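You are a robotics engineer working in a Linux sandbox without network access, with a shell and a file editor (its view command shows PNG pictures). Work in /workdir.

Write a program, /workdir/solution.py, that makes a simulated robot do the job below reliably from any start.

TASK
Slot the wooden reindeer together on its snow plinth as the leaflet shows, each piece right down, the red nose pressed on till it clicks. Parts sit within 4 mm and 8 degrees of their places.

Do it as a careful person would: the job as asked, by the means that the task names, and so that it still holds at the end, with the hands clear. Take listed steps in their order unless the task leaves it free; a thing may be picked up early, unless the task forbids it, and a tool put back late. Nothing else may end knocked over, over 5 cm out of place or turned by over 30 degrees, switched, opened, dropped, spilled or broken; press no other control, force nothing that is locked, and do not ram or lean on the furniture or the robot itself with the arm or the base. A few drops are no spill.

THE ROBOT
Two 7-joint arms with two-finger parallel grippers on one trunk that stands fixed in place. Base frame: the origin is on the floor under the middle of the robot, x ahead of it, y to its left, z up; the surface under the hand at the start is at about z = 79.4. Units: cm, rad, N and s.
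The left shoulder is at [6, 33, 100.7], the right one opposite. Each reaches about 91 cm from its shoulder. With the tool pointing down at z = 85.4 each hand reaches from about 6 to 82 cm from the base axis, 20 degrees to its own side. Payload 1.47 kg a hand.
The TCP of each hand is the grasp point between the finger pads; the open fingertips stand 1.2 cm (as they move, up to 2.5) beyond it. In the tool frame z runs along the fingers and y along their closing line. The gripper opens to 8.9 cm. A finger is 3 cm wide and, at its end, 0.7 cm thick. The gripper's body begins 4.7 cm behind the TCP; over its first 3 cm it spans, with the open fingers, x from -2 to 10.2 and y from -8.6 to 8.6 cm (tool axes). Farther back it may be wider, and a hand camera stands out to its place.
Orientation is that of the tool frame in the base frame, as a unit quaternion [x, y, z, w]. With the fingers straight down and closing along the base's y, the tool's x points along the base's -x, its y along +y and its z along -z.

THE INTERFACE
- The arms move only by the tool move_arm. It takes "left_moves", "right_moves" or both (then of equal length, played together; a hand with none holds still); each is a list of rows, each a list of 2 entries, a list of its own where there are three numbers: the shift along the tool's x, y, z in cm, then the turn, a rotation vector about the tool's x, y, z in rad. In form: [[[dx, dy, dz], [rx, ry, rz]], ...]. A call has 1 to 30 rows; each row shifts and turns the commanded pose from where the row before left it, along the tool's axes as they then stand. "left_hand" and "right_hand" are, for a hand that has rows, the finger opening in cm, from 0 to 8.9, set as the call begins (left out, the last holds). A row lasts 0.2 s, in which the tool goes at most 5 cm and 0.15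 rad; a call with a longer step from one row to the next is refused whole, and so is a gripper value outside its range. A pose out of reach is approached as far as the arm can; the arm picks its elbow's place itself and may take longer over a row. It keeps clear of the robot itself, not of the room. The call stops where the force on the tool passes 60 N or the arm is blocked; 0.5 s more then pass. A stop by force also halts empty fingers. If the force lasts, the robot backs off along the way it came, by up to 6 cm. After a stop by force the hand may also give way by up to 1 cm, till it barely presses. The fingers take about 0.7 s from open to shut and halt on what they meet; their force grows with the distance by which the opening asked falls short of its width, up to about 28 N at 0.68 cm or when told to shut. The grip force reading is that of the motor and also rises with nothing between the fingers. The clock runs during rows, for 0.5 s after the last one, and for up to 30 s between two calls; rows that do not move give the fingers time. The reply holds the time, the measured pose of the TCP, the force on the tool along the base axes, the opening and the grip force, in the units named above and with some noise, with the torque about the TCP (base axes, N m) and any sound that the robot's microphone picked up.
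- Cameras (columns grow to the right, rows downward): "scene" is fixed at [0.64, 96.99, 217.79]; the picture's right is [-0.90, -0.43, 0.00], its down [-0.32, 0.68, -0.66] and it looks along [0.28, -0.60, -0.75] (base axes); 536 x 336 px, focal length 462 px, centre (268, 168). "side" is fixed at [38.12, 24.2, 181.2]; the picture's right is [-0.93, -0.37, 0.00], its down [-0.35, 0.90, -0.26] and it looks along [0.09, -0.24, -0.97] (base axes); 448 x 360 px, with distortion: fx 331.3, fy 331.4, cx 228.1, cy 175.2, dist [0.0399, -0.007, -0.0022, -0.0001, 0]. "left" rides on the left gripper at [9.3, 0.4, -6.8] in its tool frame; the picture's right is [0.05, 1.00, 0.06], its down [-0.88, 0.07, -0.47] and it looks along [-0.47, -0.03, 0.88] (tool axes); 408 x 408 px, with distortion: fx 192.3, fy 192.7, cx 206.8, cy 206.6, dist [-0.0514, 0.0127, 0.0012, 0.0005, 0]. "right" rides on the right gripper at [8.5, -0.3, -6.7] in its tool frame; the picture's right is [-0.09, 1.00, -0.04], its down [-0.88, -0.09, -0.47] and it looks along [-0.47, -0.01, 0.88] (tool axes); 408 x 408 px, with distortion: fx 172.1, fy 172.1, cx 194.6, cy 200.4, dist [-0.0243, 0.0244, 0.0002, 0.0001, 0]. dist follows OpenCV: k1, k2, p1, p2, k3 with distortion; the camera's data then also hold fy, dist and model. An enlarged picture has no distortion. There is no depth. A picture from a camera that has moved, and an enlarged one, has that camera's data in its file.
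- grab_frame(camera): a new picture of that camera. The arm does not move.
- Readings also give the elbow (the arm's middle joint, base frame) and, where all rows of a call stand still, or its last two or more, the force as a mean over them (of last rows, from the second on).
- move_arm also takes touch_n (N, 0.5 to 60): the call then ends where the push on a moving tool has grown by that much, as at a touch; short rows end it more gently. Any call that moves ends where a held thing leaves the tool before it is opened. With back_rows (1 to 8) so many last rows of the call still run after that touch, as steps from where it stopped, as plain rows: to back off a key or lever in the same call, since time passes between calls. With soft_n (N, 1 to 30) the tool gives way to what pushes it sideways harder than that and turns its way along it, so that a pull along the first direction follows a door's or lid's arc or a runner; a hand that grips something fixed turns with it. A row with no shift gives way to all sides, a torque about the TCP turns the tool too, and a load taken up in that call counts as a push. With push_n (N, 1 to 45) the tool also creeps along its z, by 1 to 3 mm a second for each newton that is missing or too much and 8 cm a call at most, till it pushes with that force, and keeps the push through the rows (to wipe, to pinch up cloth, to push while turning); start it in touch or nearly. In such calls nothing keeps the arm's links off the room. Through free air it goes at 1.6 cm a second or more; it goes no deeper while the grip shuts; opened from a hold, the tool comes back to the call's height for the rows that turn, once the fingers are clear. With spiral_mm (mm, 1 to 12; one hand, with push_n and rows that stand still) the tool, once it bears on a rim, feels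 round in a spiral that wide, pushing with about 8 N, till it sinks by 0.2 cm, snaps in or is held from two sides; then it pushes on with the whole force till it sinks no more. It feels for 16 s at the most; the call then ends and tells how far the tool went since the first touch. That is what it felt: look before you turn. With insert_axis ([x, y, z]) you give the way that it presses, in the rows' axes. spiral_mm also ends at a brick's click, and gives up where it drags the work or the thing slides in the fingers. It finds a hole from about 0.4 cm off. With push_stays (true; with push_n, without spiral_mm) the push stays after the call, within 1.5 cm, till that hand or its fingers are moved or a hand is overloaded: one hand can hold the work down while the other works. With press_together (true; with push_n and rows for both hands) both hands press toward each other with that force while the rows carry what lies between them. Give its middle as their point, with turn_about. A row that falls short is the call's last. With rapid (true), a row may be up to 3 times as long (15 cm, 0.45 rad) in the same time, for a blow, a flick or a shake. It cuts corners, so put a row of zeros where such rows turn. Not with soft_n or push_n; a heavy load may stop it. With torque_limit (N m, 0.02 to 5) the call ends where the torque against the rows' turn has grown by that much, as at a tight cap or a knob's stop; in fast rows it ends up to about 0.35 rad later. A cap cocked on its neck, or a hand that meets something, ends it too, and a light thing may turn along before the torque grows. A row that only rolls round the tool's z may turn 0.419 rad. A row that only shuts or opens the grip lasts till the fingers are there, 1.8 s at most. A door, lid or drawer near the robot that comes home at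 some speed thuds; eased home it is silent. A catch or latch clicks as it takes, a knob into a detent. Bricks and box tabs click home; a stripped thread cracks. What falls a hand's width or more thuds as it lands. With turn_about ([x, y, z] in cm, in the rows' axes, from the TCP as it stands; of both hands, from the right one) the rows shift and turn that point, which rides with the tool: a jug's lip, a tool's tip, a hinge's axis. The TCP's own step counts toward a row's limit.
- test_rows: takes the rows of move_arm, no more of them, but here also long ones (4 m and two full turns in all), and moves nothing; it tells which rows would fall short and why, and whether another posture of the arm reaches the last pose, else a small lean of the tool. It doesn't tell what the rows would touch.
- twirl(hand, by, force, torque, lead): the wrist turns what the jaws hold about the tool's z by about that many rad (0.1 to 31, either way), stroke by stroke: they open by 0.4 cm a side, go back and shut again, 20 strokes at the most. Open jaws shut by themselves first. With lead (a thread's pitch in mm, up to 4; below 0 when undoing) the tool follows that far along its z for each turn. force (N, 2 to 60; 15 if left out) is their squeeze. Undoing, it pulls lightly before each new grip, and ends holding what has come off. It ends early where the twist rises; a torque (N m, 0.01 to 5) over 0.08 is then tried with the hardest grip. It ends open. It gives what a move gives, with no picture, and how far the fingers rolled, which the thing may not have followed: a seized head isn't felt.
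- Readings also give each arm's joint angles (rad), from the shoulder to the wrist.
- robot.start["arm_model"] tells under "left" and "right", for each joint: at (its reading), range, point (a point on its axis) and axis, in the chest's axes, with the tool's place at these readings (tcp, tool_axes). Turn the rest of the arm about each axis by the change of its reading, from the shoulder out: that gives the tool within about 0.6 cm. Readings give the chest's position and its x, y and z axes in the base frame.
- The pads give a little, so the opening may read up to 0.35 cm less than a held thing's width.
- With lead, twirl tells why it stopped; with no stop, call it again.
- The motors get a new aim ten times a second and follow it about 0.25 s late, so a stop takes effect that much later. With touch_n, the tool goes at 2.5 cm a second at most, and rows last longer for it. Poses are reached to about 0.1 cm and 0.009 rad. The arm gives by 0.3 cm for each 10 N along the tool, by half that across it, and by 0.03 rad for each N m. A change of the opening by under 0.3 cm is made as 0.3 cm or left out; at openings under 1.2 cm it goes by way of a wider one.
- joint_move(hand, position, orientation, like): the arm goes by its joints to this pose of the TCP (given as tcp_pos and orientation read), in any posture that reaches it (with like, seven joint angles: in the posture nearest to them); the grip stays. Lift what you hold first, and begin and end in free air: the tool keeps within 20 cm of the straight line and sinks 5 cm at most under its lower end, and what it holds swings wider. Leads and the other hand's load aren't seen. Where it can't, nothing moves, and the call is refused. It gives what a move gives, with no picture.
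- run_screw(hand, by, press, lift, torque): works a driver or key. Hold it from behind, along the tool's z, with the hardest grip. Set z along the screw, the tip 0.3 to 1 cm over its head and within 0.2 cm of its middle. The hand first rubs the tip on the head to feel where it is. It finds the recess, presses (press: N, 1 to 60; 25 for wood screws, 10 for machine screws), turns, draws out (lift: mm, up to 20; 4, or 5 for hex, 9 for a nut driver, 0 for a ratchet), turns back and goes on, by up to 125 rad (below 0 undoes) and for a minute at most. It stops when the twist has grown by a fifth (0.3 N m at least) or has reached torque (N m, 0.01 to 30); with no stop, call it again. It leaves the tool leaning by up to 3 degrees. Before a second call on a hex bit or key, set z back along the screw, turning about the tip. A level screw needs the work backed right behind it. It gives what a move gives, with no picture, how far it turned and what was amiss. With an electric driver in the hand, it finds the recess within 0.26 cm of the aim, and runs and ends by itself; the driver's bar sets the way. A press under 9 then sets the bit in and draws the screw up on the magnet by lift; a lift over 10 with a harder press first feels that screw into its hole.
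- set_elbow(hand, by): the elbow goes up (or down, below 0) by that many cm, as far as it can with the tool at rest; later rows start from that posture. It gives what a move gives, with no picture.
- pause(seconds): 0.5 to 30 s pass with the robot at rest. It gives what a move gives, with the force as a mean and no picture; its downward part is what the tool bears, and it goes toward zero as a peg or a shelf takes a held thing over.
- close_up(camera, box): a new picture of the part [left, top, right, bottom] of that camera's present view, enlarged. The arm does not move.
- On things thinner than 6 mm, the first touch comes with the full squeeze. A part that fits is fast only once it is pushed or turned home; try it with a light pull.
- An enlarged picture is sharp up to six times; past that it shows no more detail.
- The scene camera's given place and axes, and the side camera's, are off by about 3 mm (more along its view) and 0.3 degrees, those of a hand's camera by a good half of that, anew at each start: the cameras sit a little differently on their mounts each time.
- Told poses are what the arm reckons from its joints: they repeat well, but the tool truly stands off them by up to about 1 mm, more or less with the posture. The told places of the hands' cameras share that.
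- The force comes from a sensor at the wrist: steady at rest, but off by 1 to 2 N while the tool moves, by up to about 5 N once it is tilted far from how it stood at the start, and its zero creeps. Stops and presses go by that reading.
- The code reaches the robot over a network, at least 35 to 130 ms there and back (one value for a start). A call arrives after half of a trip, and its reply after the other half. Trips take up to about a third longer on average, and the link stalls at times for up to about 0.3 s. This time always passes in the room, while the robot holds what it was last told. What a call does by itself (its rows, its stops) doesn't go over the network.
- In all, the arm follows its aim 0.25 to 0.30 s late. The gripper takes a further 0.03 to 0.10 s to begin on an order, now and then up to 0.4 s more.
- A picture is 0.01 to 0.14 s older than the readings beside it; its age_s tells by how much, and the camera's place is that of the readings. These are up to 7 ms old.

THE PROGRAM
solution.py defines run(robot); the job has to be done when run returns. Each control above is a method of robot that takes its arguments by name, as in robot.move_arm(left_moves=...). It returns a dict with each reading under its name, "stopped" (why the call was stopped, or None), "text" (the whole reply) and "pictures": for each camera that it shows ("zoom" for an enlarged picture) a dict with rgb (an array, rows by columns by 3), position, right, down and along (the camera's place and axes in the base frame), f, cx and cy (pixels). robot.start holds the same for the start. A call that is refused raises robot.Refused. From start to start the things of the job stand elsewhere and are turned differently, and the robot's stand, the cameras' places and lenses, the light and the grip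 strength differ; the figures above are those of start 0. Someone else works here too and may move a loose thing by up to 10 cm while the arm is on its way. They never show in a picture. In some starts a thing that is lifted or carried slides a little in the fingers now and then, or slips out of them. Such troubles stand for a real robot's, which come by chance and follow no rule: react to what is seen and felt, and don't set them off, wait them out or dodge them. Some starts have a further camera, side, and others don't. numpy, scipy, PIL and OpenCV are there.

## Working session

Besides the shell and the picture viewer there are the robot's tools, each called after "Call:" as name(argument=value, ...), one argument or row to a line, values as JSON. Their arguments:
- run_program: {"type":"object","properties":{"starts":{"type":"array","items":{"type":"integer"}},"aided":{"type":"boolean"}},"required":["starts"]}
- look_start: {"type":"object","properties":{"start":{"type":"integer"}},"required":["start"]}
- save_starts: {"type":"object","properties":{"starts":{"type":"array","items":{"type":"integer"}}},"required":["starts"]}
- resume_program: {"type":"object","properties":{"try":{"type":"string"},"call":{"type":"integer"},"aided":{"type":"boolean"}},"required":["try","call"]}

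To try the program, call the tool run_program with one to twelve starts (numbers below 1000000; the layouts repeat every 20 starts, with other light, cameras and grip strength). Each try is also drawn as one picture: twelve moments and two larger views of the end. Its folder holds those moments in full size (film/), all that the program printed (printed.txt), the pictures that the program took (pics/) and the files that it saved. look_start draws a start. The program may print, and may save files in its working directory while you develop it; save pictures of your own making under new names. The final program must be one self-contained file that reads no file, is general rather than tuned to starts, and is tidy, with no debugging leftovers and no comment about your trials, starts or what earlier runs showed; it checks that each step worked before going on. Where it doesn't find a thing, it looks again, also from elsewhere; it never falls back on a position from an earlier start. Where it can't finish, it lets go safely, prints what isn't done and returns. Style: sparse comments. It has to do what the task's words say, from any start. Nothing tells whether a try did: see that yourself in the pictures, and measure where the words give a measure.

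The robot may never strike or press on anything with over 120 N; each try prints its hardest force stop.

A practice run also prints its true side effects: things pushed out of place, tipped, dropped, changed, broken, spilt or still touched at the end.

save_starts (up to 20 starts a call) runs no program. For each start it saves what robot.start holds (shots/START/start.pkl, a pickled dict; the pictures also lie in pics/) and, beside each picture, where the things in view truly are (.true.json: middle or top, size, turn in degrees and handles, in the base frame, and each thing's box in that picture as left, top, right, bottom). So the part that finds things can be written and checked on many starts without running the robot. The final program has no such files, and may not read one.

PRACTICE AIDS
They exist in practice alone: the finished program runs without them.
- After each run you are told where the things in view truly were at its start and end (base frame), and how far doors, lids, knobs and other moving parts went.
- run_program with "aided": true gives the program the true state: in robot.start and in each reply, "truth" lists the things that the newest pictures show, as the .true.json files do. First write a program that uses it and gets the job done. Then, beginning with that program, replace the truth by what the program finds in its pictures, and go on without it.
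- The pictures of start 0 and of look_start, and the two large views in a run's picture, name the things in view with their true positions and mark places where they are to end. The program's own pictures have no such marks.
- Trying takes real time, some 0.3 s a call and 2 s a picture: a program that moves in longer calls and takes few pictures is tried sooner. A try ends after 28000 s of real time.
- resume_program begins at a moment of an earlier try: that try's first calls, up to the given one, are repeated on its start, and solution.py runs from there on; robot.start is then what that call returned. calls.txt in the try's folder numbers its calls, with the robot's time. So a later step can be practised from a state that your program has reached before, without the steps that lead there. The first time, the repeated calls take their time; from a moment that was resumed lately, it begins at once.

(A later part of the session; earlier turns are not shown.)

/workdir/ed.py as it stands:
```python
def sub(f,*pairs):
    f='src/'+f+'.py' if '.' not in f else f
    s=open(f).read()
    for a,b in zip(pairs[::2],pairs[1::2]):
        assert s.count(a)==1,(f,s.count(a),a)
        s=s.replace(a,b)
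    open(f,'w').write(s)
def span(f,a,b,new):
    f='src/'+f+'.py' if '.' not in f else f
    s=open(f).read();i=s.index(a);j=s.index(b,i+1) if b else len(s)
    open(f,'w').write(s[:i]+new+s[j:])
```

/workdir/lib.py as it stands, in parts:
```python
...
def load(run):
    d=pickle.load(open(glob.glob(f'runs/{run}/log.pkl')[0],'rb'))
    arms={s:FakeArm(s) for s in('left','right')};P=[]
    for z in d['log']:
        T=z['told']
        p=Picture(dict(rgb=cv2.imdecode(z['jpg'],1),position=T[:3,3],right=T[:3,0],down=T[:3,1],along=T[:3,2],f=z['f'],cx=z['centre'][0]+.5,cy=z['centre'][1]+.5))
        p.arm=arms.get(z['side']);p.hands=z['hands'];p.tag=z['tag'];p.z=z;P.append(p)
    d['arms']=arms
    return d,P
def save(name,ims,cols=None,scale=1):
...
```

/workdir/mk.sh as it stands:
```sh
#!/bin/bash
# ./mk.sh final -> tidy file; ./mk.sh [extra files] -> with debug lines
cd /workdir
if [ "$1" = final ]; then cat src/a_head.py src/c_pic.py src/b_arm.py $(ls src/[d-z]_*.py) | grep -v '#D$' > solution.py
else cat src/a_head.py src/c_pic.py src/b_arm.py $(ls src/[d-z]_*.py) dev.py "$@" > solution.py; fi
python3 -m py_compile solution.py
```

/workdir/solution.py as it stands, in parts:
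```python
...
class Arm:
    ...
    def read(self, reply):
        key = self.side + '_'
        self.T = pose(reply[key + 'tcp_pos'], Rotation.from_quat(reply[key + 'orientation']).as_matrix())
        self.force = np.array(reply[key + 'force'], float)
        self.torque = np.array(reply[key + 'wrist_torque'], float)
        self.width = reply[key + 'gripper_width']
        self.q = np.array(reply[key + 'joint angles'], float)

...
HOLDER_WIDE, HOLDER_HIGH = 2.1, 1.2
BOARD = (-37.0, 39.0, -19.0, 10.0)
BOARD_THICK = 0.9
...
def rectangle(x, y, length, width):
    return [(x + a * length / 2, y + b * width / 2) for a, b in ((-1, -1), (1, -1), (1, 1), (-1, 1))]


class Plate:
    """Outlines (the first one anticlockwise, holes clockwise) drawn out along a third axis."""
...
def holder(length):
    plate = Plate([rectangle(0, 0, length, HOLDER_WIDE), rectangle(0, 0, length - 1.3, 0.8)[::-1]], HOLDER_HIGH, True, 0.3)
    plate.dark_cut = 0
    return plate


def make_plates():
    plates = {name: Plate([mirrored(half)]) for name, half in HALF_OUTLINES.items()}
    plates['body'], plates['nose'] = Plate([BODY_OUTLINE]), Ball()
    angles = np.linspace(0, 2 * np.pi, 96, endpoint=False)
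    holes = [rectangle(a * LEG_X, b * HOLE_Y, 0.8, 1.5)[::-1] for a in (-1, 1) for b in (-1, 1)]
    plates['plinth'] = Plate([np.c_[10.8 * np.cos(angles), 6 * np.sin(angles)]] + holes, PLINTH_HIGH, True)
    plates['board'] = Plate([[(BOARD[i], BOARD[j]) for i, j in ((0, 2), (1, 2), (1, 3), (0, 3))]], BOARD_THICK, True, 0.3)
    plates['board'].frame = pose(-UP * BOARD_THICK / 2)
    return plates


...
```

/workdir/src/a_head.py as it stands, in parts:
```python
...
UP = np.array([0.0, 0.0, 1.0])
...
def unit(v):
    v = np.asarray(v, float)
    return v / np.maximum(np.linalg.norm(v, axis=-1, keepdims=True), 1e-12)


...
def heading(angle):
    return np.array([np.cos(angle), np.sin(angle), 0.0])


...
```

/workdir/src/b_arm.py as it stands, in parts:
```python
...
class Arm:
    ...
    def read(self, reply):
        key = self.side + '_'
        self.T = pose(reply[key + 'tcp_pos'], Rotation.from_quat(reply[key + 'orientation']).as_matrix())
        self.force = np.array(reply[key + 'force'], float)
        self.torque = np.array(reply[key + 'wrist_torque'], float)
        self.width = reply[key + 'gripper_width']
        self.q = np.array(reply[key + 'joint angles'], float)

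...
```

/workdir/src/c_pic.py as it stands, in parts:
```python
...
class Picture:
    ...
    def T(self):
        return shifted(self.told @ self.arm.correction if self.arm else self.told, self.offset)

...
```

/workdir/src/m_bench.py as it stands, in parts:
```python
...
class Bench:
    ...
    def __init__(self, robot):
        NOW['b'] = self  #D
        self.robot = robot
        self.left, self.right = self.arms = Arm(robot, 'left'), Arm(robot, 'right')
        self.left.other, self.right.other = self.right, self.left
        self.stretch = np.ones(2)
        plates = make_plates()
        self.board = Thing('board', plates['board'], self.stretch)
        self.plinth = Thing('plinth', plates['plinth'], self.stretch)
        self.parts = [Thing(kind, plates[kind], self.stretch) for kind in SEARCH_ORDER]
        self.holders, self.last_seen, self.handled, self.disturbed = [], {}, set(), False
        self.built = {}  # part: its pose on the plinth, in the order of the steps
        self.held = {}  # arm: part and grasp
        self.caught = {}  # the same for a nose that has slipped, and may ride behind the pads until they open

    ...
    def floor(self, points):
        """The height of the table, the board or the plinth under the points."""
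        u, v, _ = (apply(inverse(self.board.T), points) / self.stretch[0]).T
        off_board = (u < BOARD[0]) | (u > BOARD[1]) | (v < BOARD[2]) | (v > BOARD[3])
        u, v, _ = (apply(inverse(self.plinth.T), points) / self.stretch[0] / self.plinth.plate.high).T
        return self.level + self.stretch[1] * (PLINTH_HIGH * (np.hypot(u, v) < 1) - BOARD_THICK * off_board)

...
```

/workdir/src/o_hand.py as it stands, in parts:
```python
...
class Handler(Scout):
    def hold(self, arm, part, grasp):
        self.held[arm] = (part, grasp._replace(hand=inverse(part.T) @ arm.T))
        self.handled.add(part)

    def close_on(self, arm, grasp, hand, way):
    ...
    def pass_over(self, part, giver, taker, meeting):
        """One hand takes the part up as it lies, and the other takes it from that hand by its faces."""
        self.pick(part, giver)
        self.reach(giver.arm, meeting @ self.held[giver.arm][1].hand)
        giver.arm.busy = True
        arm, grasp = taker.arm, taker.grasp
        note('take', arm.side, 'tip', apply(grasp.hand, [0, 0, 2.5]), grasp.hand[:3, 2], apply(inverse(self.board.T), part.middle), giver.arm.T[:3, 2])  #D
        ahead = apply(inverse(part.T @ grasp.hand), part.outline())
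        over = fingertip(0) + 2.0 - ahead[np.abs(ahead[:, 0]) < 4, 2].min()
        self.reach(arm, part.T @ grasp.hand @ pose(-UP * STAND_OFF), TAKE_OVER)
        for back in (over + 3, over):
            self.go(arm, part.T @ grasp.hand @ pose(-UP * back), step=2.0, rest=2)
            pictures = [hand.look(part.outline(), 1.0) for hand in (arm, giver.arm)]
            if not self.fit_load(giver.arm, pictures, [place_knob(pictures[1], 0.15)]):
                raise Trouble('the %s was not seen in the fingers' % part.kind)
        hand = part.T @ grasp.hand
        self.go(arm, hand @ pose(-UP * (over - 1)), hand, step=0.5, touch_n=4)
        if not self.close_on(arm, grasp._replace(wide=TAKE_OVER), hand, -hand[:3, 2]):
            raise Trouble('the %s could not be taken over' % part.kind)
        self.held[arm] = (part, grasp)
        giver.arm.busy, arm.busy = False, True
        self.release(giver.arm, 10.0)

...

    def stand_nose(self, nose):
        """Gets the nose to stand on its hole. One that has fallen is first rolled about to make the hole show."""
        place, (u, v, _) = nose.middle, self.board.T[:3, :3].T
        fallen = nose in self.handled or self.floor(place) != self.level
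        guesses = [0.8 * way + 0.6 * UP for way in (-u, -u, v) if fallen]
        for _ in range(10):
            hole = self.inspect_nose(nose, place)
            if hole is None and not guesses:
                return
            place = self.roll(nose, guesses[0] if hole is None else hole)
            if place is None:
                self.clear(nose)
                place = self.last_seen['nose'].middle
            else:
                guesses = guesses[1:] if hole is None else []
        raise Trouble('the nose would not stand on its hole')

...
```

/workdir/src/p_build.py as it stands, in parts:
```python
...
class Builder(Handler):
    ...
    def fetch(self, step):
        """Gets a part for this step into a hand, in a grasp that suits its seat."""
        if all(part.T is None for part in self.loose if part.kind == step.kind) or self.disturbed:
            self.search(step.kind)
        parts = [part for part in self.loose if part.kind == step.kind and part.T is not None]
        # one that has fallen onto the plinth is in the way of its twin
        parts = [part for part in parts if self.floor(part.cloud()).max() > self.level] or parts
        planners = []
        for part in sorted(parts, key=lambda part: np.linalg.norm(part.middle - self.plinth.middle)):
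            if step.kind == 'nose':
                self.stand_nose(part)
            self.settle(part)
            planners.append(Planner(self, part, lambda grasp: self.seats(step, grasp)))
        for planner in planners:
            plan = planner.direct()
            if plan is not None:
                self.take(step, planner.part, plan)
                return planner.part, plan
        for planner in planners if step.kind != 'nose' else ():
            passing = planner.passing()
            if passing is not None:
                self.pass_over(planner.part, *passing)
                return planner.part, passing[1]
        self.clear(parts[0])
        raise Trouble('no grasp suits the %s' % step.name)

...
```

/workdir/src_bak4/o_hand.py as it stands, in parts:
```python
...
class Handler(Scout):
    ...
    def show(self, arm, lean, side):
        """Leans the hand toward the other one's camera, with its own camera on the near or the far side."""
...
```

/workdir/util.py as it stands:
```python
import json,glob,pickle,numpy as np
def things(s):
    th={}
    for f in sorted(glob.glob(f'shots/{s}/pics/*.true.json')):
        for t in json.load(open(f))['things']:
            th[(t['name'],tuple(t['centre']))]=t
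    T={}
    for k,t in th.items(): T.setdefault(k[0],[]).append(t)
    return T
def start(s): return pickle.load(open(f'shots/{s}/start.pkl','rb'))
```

```bash
cd /workdir && python3 - <<'E'
import json,glob
for d in sorted(glob.glob('shots/1[01]??')):
    for f in sorted(glob.glob(d+'/pics/*.true.json')):
        J=json.load(open(f)); J=J if isinstance(J,list) else J.get('things',J)
        n=[t for t in J if t['name']=='red nose']
        if n: print(d[6:],n[0]['centre'],n[0].get('tilt'),end=' | ');break
print()
J=json.load(open('shots/1003/pics/000_side.true.json'))
print(json.dumps(J)[:900])
print({k for f in glob.glob('shots/*/pics/*.true.json') for t in json.load(open(f)) for k in t},{t['name'] for f in glob.glob('shots/*/pics/*.true.json') for t in json.load(open(f))})
E
ls v | head -50; ls shots | wc -l
```

```text
1003 [36.8, -12.6, 73.5] 0 | 1014 [41.5, -10.1, 81.4] 0 | 1023 [36.8, -12.6, 73.5] 0 | 1034 [41.0, -9.9, 81.4] 0 | 1043 [36.8, -12.6, 73.5] 0 | 1054 [41.5, -10.1, 81.4] 0 | 1063 [36.8, -12.6, 73.5] 0 | 1074 [41.5, -10.1, 81.4] 0 | 1083 [36.8, -12.6, 73.5] 0 | 1094 [41.0, -9.9, 81.4] 0 | 1103 [36.8, -12.6, 73.5] 0 | 1114 [39.1, -7.5, 81.4] 146 | 1123 [36.8, -12.6, 73.5] 0 | 1134 [41.0, -9.9, 81.4] 0 | 1143 [36.8, -12.6, 73.5] 0 | 1154 [41.1, -9.9, 81.4] 0 | 
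{"time_s": 0.0, "things": [{"name": "pair of legs", "centre": [64.3, 23.5, 78.8], "size": [6.1, 0.6, 10.8], "yaw": 93.0, "tilt": 0, "foot_top_z": [73.5, 84.2], "box": [212, 68, 226, 94]}, {"name": "pair of legs", "centre": [64.6, 15.8, 78.8], "size": [6.1, 0.6, 10.8], "yaw": 157.0, "tilt": 0, "foot_top_z": [73.5, 84.2], "box": [228, 83, 248, 107]}, {"name": "reindeer rib", "centre": [55.6, 26.7, 76.1], "size": [4.5, 0.6, 5.3], "yaw": 95.0, "tilt": 0, "foot_top_z": [73.5, 78.7], "box": [183, 94, 198, 106]}, {"name": "reindeer rib", "centre": [54.2, 17.4, 76.1], "size": [4.5, 0.6, 5.3], "yaw": 89.0, "tilt": 0, "foot_top_z": [73.5, 78.7], "box": [205, 114, 219, 128]}, {"name": "red saddle", "centre": [47.9, 21.8, 76.4], "size": [5.3, 0.6, 5.8], "yaw": 83.0, "tilt": 0, "foot_top_z": [73.5, 79.3], "box": [180, 120, 194, 137]}, {"name": "white tail", "centre": [42.0, -17.5, 76.0], "size": [2.6
a.png
all_scene0.png
all_scene1.png
all_side0.png
all_side1.png
b.png
o.txt
o1.txt
o2.txt
56Traceback (most recent call last):
  File "<stdin>", line 10, in <module>
TypeError: string indices must be integers, not 'str'
```

```bash
cd /workdir && python3 - <<'E'
from ed import *
sub('o_hand','''    def stand_nose(self, nose):
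        """Gets the nose to stand on its hole. One that has fallen is first rolled about to make the hole show."""
        place, (u, v, _) = nose.middle, self.board.T[:3, :3].T
        fallen = nose in self.handled or self.floor(place) != self.level
        guesses = [0.8 * way + 0.6 * UP for way in (-u, -u, v) if fallen]
''','''    def stand_nose(self, nose, in_doubt):
        """Gets the nose to stand on its hole. If in doubt, it is first rolled about to make the hole show."""
        place, (u, v, _) = nose.middle, self.board.T[:3, :3].T
        guesses = [0.8 * way + 0.6 * UP for way in (-u, -u, v) if in_doubt]
''','''        self.handled.add(part)
''','')
sub('m_bench','self.last_seen, self.handled,','self.last_seen, self.tried,')
sub('p_build','self.stand_nose(part)','self.stand_nose(part, part in self.tried)',
'''        arm.busy = True
        try:
            self.insert''','''        arm.busy = True
        self.tried.add(part)
        try:
            self.insert''')
E
cat > j8.py <<'E'
from lib import *
out=[]
for L in range(20):
    runs=[r for r in sorted(glob.glob('runs/04*')) if int(r.split('start')[1])%20==L]
    d=pickle.load(open(runs[-1]+'/log.pkl','rb'))
    lf=[t for F in d['fits'] for t in F['truth'] or [] if t['name']=='reindeer leaflet']
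    if not lf: print(L,'none');continue
    t=lf[0];c=np.array(t['centre']);a=heading(np.radians(t['yaw']));back=np.cross(UP,a)
    if L==0:print(t)
    up=unit(back*t['size'][1]+UP*t['size'][2]);n=np.cross(a,up);W=t['size'][0];H=np.hypot(*t['size'][1:])
    g=np.stack(np.meshgrid(np.linspace(-W/2,W/2,480),np.linspace(H/2,-H/2,330)),-1)
    pts=c+g[...,:1]*a+g[...,1:]*up
    best=(0,None)
    for z in d['log']:
        s=(pts[::20,::20]-z['told'][:3,3])@z['told'][:3,:3];px=s[...,:2]/s[...,2:]*z['f']+z['centre']
        ins=((px>0)&(px<408)).all(-1)&(s[...,2]>0)
        m=ins.mean()**3*z['f']/s[...,2].mean()*abs(unit(c-z['told'][:3,3])@n)
        if m>best[0]:best=(m,z)
    z=best[1];s=(pts-z['told'][:3,3])@z['told'][:3,:3];px=(s[...,:2]/s[...,2:]*z['f']+z['centre']).astype(np.float32)
    im=cv2.remap(cv2.imdecode(z['jpg'],1),px[...,0],px[...,1],cv2.INTER_CUBIC);cv2.putText(im,str(L),(3,20),0,.7,(255,255,0),2);out.append(im)
save('v/a.png',out,4,0.9)
E
python3 j8.py
```

```text
{'name': 'reindeer leaflet', 'centre': [85.2, 4.4, 93.4], 'size': [44.3, 20.3, 28.0], 'yaw': -101.0, 'tilt': 0, 'foot_top_z': [79.4, 107.4]}
```

View /workdir/v/a.png

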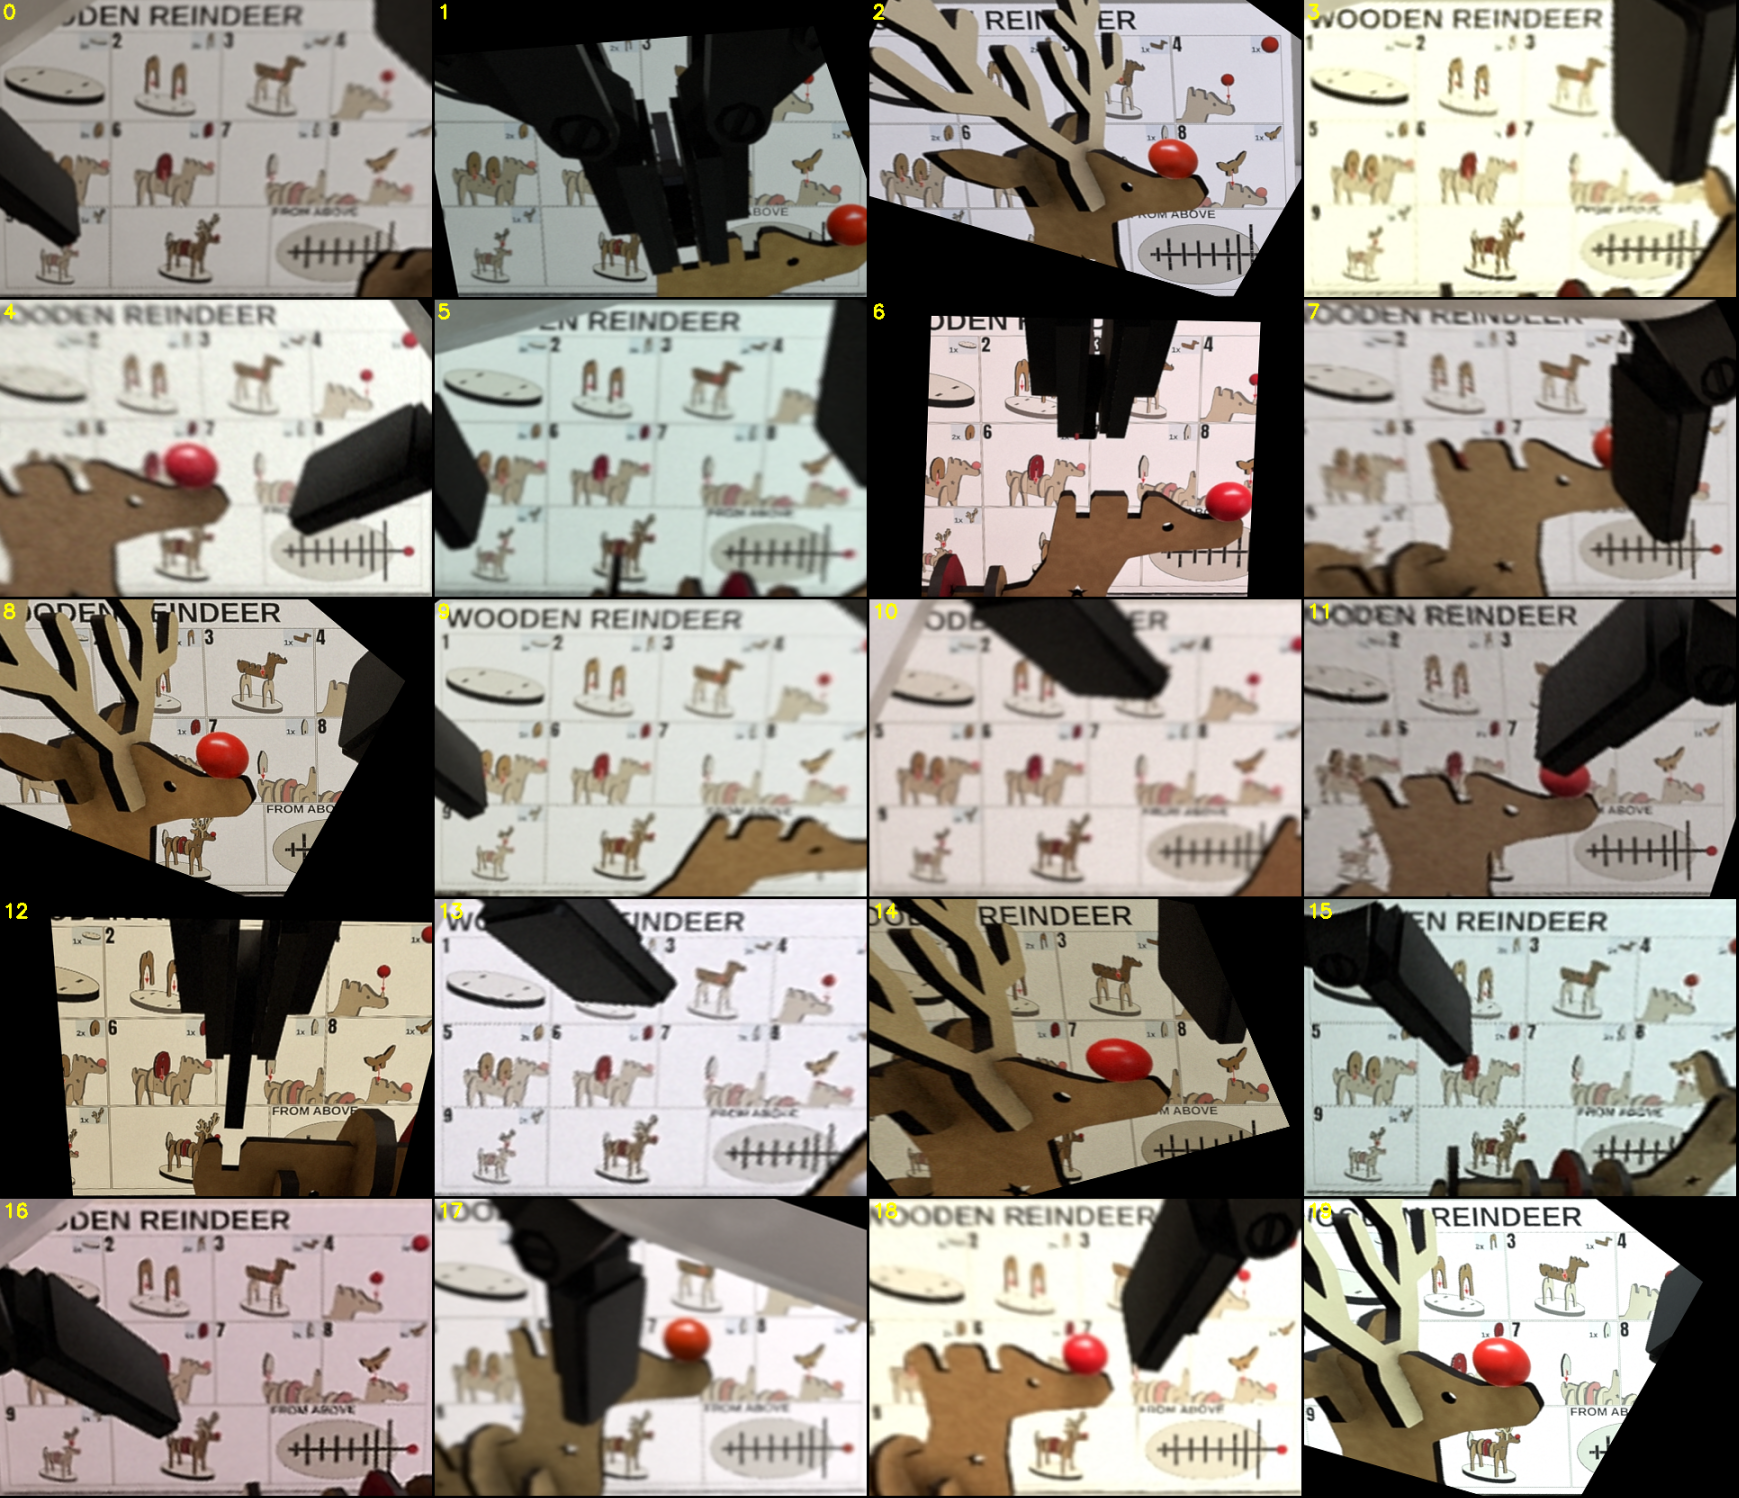

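```bash
cd /workdir && ./mk.sh final && wc solution.py && grep -nE "note\(|shot\(|NOW|keep\(|heard\(|\boff\(|usage\(|six\(|#D|truth|open\(|pickle|import " solution.py; awk 'length>120{print FILENAME": "FNR": "length}' solution.py; python3 - <<'E'
import ast,re,collections
s=open('solution.py').read();t=ast.parse(s)
words=collections.Counter(re.findall(r'[A-Za-z_]\w*',s))
for n in ast.walk(t):
    if isinstance(n,(ast.FunctionDef,ast.ClassDef)) and words[n.name]<2 and not n.name.startswith('__'):print('unused def',n.name)
loads=collections.Counter(n.id for n in ast.walk(t) if isinstance(n,ast.Name) and isinstance(n.ctx,ast.Load))
aloads=collections.Counter(n.attr for n in ast.walk(t) if isinstance(n,ast.Attribute) and isinstance(n.ctx,ast.Load))
for n in t.body:
    if isinstance(n,(ast.Import,ast.ImportFrom)):
        for a in n.names:
            if not loads[a.asname or a.name]:print('unused import',a.name)
    if isinstance(n,ast.Assign):
        for x in ast.walk(n):
            if isinstance(x,ast.Name) and isinstance(x.ctx,ast.Store) and not loads[x.id]:print('unused const',x.id)
for n in ast.walk(t):
    if isinstance(n,ast.Attribute) and isinstance(n.ctx,ast.Store) and not aloads[n.attr]:print('unused attr',n.attr,n.lineno)
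    if isinstance(n,ast.FunctionDef):
        if not loads[n.name] and not aloads[n.name] and not n.name.startswith('__'):print('uncalled',n.name)
        L={x.id for x in ast.walk(n) if isinstance(x,ast.Name) and isinstance(x.ctx,ast.Load)}
        for x in ast.walk(n):
            if isinstance(x,ast.Name) and isinstance(x.ctx,ast.Store) and x.id not in L and x.id!='_':print('unused local',n.name,x.id)
        for a in n.args.args:
            if a.arg not in L and a.arg!='self':print('unused arg',n.name,a.arg)
import builtins
stores={x.id for x in ast.walk(t) if isinstance(x,ast.Name) and isinstance(x.ctx,ast.Store)}|{x.name for x in ast.walk(t) if isinstance(x,(ast.FunctionDef,ast.ClassDef,ast.ExceptHandler))}|{x.arg for x in ast.walk(t) if isinstance(x,ast.arg)}|{x.asname or x.name for x in ast.walk(t) if isinstance(x,ast.alias)}
print('undefined',set(loads)-stores-set(dir(builtins)))
E
cat src/d_shapes.py src/f_plinth.py
```

```text
  2259  13844 113013 solution.py
2:import heapq
3:import re
4:from collections import namedtuple
5:from contextlib import suppress
6:from copy import copy
7:from itertools import compress, islice, product
9:import cv2
10:import numpy as np
11:from scipy.ndimage import gaussian_filter1d
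12:from scipy.spatial.distance import cdist
13:from scipy.spatial.transform import Rotation
solution.py: 515: 123
solution.py: 526: 122
unused attr torque 244
undefined set()
# ---------------------------------------------------------------- the kit
# Outlines in cm at nominal size, anticlockwise; the kit's true stretch is measured in the run.

THICK, PLINTH_HIGH, NOSE_RADIUS, NOSE_FLAT = 0.6, 1.8, 1.0, 0.8
LEG_X, HOLE_Y, BACK_HIGH = 5.2, 2.5, 5.0

HALF_OUTLINES = {
    'legs': [(0, 7.6), (0.8, 7.3), (1.5, 6.0), (1.85, 4.2), (1.85, 0.25), (2.0, 0), (3.05, 0), (3.2, 0.25),
             (3.2, 1.7), (2.9, 4.2), (3.1, 8.0), (2.7, 10.3), (1.6, 11.8), (0.52, 11.8), (0.32, 11.5), (0.32, 9.8)],
    'rib': [(0.32, 2.8), (0.32, 0.3), (0.52, 0), (1.6, 0), (2.25, 1.1), (2.4, 2.6), (2.25, 4.0), (1.6, 5.2),
            (0.75, 5.78)],
    'saddle': [(0.32, 2.8), (0.32, 0.3), (0.52, 0), (2.05, 0), (2.65, 1.0), (2.8, 2.5), (2.7, 3.95),
               (2.0, 5.75), (0.85, 6.39)],
    'tail': [(0.32, 1.2), (0.32, 0.3), (0.52, 0), (1.2, 0), (1.39, 3.0), (1.0, 4.35), (0, 5.6)],
    'ears': [(0.32, 1.2), (0.32, 0.3), (0.52, 0), (1.42, 0), (1.48, 1.25), (2.5, 1.45), (3.6, 2.35), (4.02, 3.4),
             (3.9, 3.55), (2.8, 3.38), (1.12, 2.42), (0.82, 2.68)],
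    'antlers': [(0.32, 1.4), (0.32, 0.3), (0.52, 0), (1.5, 0), (1.5, 2.05), (1.25, 2.6), (2.3, 3.9), (3.05, 4.95),
                (5.0, 5.5), (6.03, 7.1), (5.95, 7.5), (5.5, 7.5), (4.55, 6.1), (3.72, 5.9), (4.0, 7.5),
                (5.25, 8.55), (5.3, 9.0), (4.9, 9.15), (4.22, 8.7), (4.25, 9.35), (3.85, 9.68), (3.4, 9.4),
                (3.12, 7.85), (2.5, 8.5), (2.1, 8.5), (1.98, 8.1), (2.9, 6.85), (2.8, 6.3), (1.88, 4.95),
                (1.45, 5.9), (1.5, 7.1), (1.2, 7.35), (0.87, 7.15), (0.8, 5.7), (1.33, 4.2), (0.5, 3.15)],
}
BODY_OUTLINE = [
    (-7.0, 0), (-5.72, 0), (-5.52, 0.3), (-5.52, 2.0), (-4.88, 2.0), (-4.88, 0.3), (-4.68, 0), (4.68, 0),
    (4.88, 0.3), (4.88, 2.0), (5.52, 2.0), (5.52, 0.3), (5.72, 0), (6.6, 0), (7.4, 0.45), (8.2, 2.4), (8.6, 5.4),
    (9.35, 7.75), (10.8, 8.25), (13.7, 8.6), (14.4, 9.4), (14.2, 10.42), (12.2, 10.42), (11.6, 10.8),
    (10.45, 11.65), (9.82, 11.7), (9.62, 11.4), (9.62, 10.4), (8.98, 10.4), (8.98, 11.4), (8.78, 11.7),
    (7.52, 11.7), (7.32, 11.4), (7.32, 10.4), (6.68, 10.4), (6.68, 11.4), (6.48, 11.7), (6.0, 11.6), (5.35, 7.5),
    (4.35, 5.6), (3.1, 5.2), (2.92, 4.9), (2.92, 3.2), (2.28, 3.2), (2.28, 4.7), (2.08, 5.0), (0.52, 5.0),
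    (0.32, 4.7), (0.32, 3.2), (-0.32, 3.2), (-0.32, 4.7), (-0.52, 5.0), (-2.08, 5.0), (-2.28, 4.7), (-2.28, 3.2),
    (-2.92, 3.2), (-2.92, 4.7), (-3.12, 5.0), (-6.68, 5.05), (-6.88, 4.7), (-6.88, 3.8), (-7.52, 3.8),
    (-7.52, 4.7), (-7.7, 5.0), (-8.15, 4.8), (-8.62, 3.1), (-8.2, 0.9)]

# ---------------------------------------------------------------- finding the plinth

def ovals(picture):
    """Bright blobs that are level ovals of the plinth's proportions: (ray per cm of drop, length per cm, yaw)."""
    grey = cv2.GaussianBlur(cv2.cvtColor(picture.rgb, cv2.COLOR_RGB2GRAY), (0, 0), 0.7)
    eye, found = picture.T[:3, 3], []
    for level in range(90, 250, 10):
        for contour in cv2.findContours((grey > level).astype(np.uint8), cv2.RETR_LIST, cv2.CHAIN_APPROX_NONE)[0]:
            if cv2.contourArea(contour, True) > -200:
                continue
            flat = picture.on_level(contour[:, 0], eye[2] - 100)[:, :2] - eye[:2]
            middle, (short, long), angle = cv2.fitEllipse(flat.astype(np.float32))
            if not 1.62 * short < long < 2.0 * short:
                continue
            yaw = np.radians(angle + 90)
            local = (flat - middle) @ rot(UP * yaw)[:2, :2] / [long / 2, short / 2]
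            rough = np.std(np.linalg.norm(local, axis=1))
            if rough < 0.03:
                found.append((rough, np.r_[middle, -100] / 100, long / 100, yaw))
    kept = []
    for _, ray, length, yaw in sorted(found, key=lambda f: f[0]):
        if all(np.linalg.norm(ray - other[1]) > length / 3 for other in kept):
            kept.append((eye, ray, length, yaw))
    return kept


def match_ovals(found):
    """The plinth's pose and level stretch from two views that agree, or None."""
    best = (np.inf, None)
    for i, a in enumerate(found):
        for b in found[:i]:
            if np.linalg.norm(np.cross(unit(a[1]), unit(b[1]))) < 0.15 or abs(np.sin(a[3] - b[3])) > 0.12:
                continue
            drops = np.linalg.lstsq(np.c_[a[1], -b[1]], b[0] - a[0], rcond=None)[0]
            tops = [v[0] + v[1] * drop for v, drop in zip((a, b), drops)]
            sizes = drops * [a[2], b[2]] / 21.6
            if np.linalg.norm(tops[0] - tops[1]) > 2.5 or sizes.min() < 0.75 or sizes.max() > 1.25 \
                    or np.ptp(sizes) > 0.1 or drops.sum() > best[0]:
                continue
            near = int(np.argmin(drops))
            yaw = (a, b)[near][3] % np.pi - np.pi
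            best = (drops.sum(), (pose(tops[near] - UP * PLINTH_HIGH * sizes[near], rot(UP * yaw)), sizes[near]))
    return best[1]
```

```bash
cd /workdir && python3 - <<'E'
from ed import *
sub('b_arm','''        self.torque = np.array(reply[key + 'wrist_torque'], float)
''','')
sub('e_model','''    plate = Plate([rectangle(0, 0, length, HOLDER_WIDE), rectangle(0, 0, length - 1.3, 0.8)[::-1]], HOLDER_HIGH, True, 0.3)
''','''    loops = [rectangle(0, 0, length, HOLDER_WIDE), rectangle(0, 0, length - 1.3, 0.8)[::-1]]
    plate = Plate(loops, HOLDER_HIGH, True, 0.3)
''','''    plates['board'] = Plate([[(BOARD[i], BOARD[j]) for i, j in ((0, 2), (1, 2), (1, 3), (0, 3))]], BOARD_THICK, True, 0.3)
''','''    corners = [(BOARD[i], BOARD[j]) for i, j in ((0, 2), (1, 2), (1, 3), (0, 3))]
    plates['board'] = Plate([corners], BOARD_THICK, True, 0.3)
''')
E
cat > mk.sh <<'E'
#!/bin/bash
# ./mk.sh final -> tidy file; ./mk.sh [extra files] -> with debug lines
cd /workdir
if [ "$1" = final ]; then cat src/a_head.py src/c_pic.py src/b_arm.py $(ls src/[d-z]_*.py) | grep -v '#D$' | python3 -c "import sys;print(sys.stdin.read().rstrip())" > solution.py
else cat src/a_head.py src/c_pic.py src/b_arm.py $(ls src/[d-z]_*.py) dev.py "$@" > solution.py; fi
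python3 -m py_compile solution.py
E
./mk.sh final; awk 'length>120' solution.py; grep -nE "^\s*#|  # " solution.py | grep -v -- ------ | cut -c1-150; cp solution.py final_v1.py
```

```text
18:CANT = 0.035  # how far the fingers may tilt a part that stands in its holder
19:SAG = 5.0  # how far a hand may sink in a move by the joints
20:STAND_OFF, TAKE_OVER = 14.0, 2.6  # distance and opening of a hand that is about to take a part from the other
21:NUDGES = [(0, 0), (0, 0), (0.06, 0), (-0.06, 0), (0, 0.018), (0, -0.018), (0.12, 0), (-0.12, 0)]  # aside, twist
22:STANDING, LYING, LEANING = range(3)  # how far a search goes
334:# Outlines in cm at nominal size, anticlockwise; the kit's true stretch is measured in the run.
366:# The holders on the board: place in the board's axes and length.
377:# The leaflet's steps: the part, its place on what bears it, and how far above that the two meet and their slots mesh.
711:        # contrast: 1 where the dark cut lies inside, -1 where it lies outside, 0 where only the face shows
714:        # edges that run toward the eye are thinned out in step with their foreshortening
885:        # the room's floor, which shows in front of the table, looks much like the parts
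1036:# hand: the tool's pose in the part's axes; wide and loose: the openings before the grip and after it.
1100:                        # the middle of the pad's rounded corner, or of its end
1160:        self.built = {}  # part: its pose on the plinth, in the order of the steps
1161:        self.held = {}  # arm: part and grasp
1162:        self.caught = {}  # the same for a nose that has slipped, and may ride behind the pads until they open
1350:            # near full stretch the elbow has to be just right
1488:        # the second scan also counts the pixels of the holders, behind which a small part can all but vanish
1612:# goal: which way round the part is to sit, or None where it is only taken up.
1756:            # feel for what the part lies on; the fingertips reach farther as they close
1875:            # the hand rocks through what the fingertips are too narrow to roll
2034:            # the wrist turns only in coarse steps, so the foot of the part is aimed by shifting alone
2091:        # legs that already bear the body are pressed through its back
2145:        # one that has fallen onto the plinth is in the way of its twin
2177:            # it may have fallen into its seat
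```

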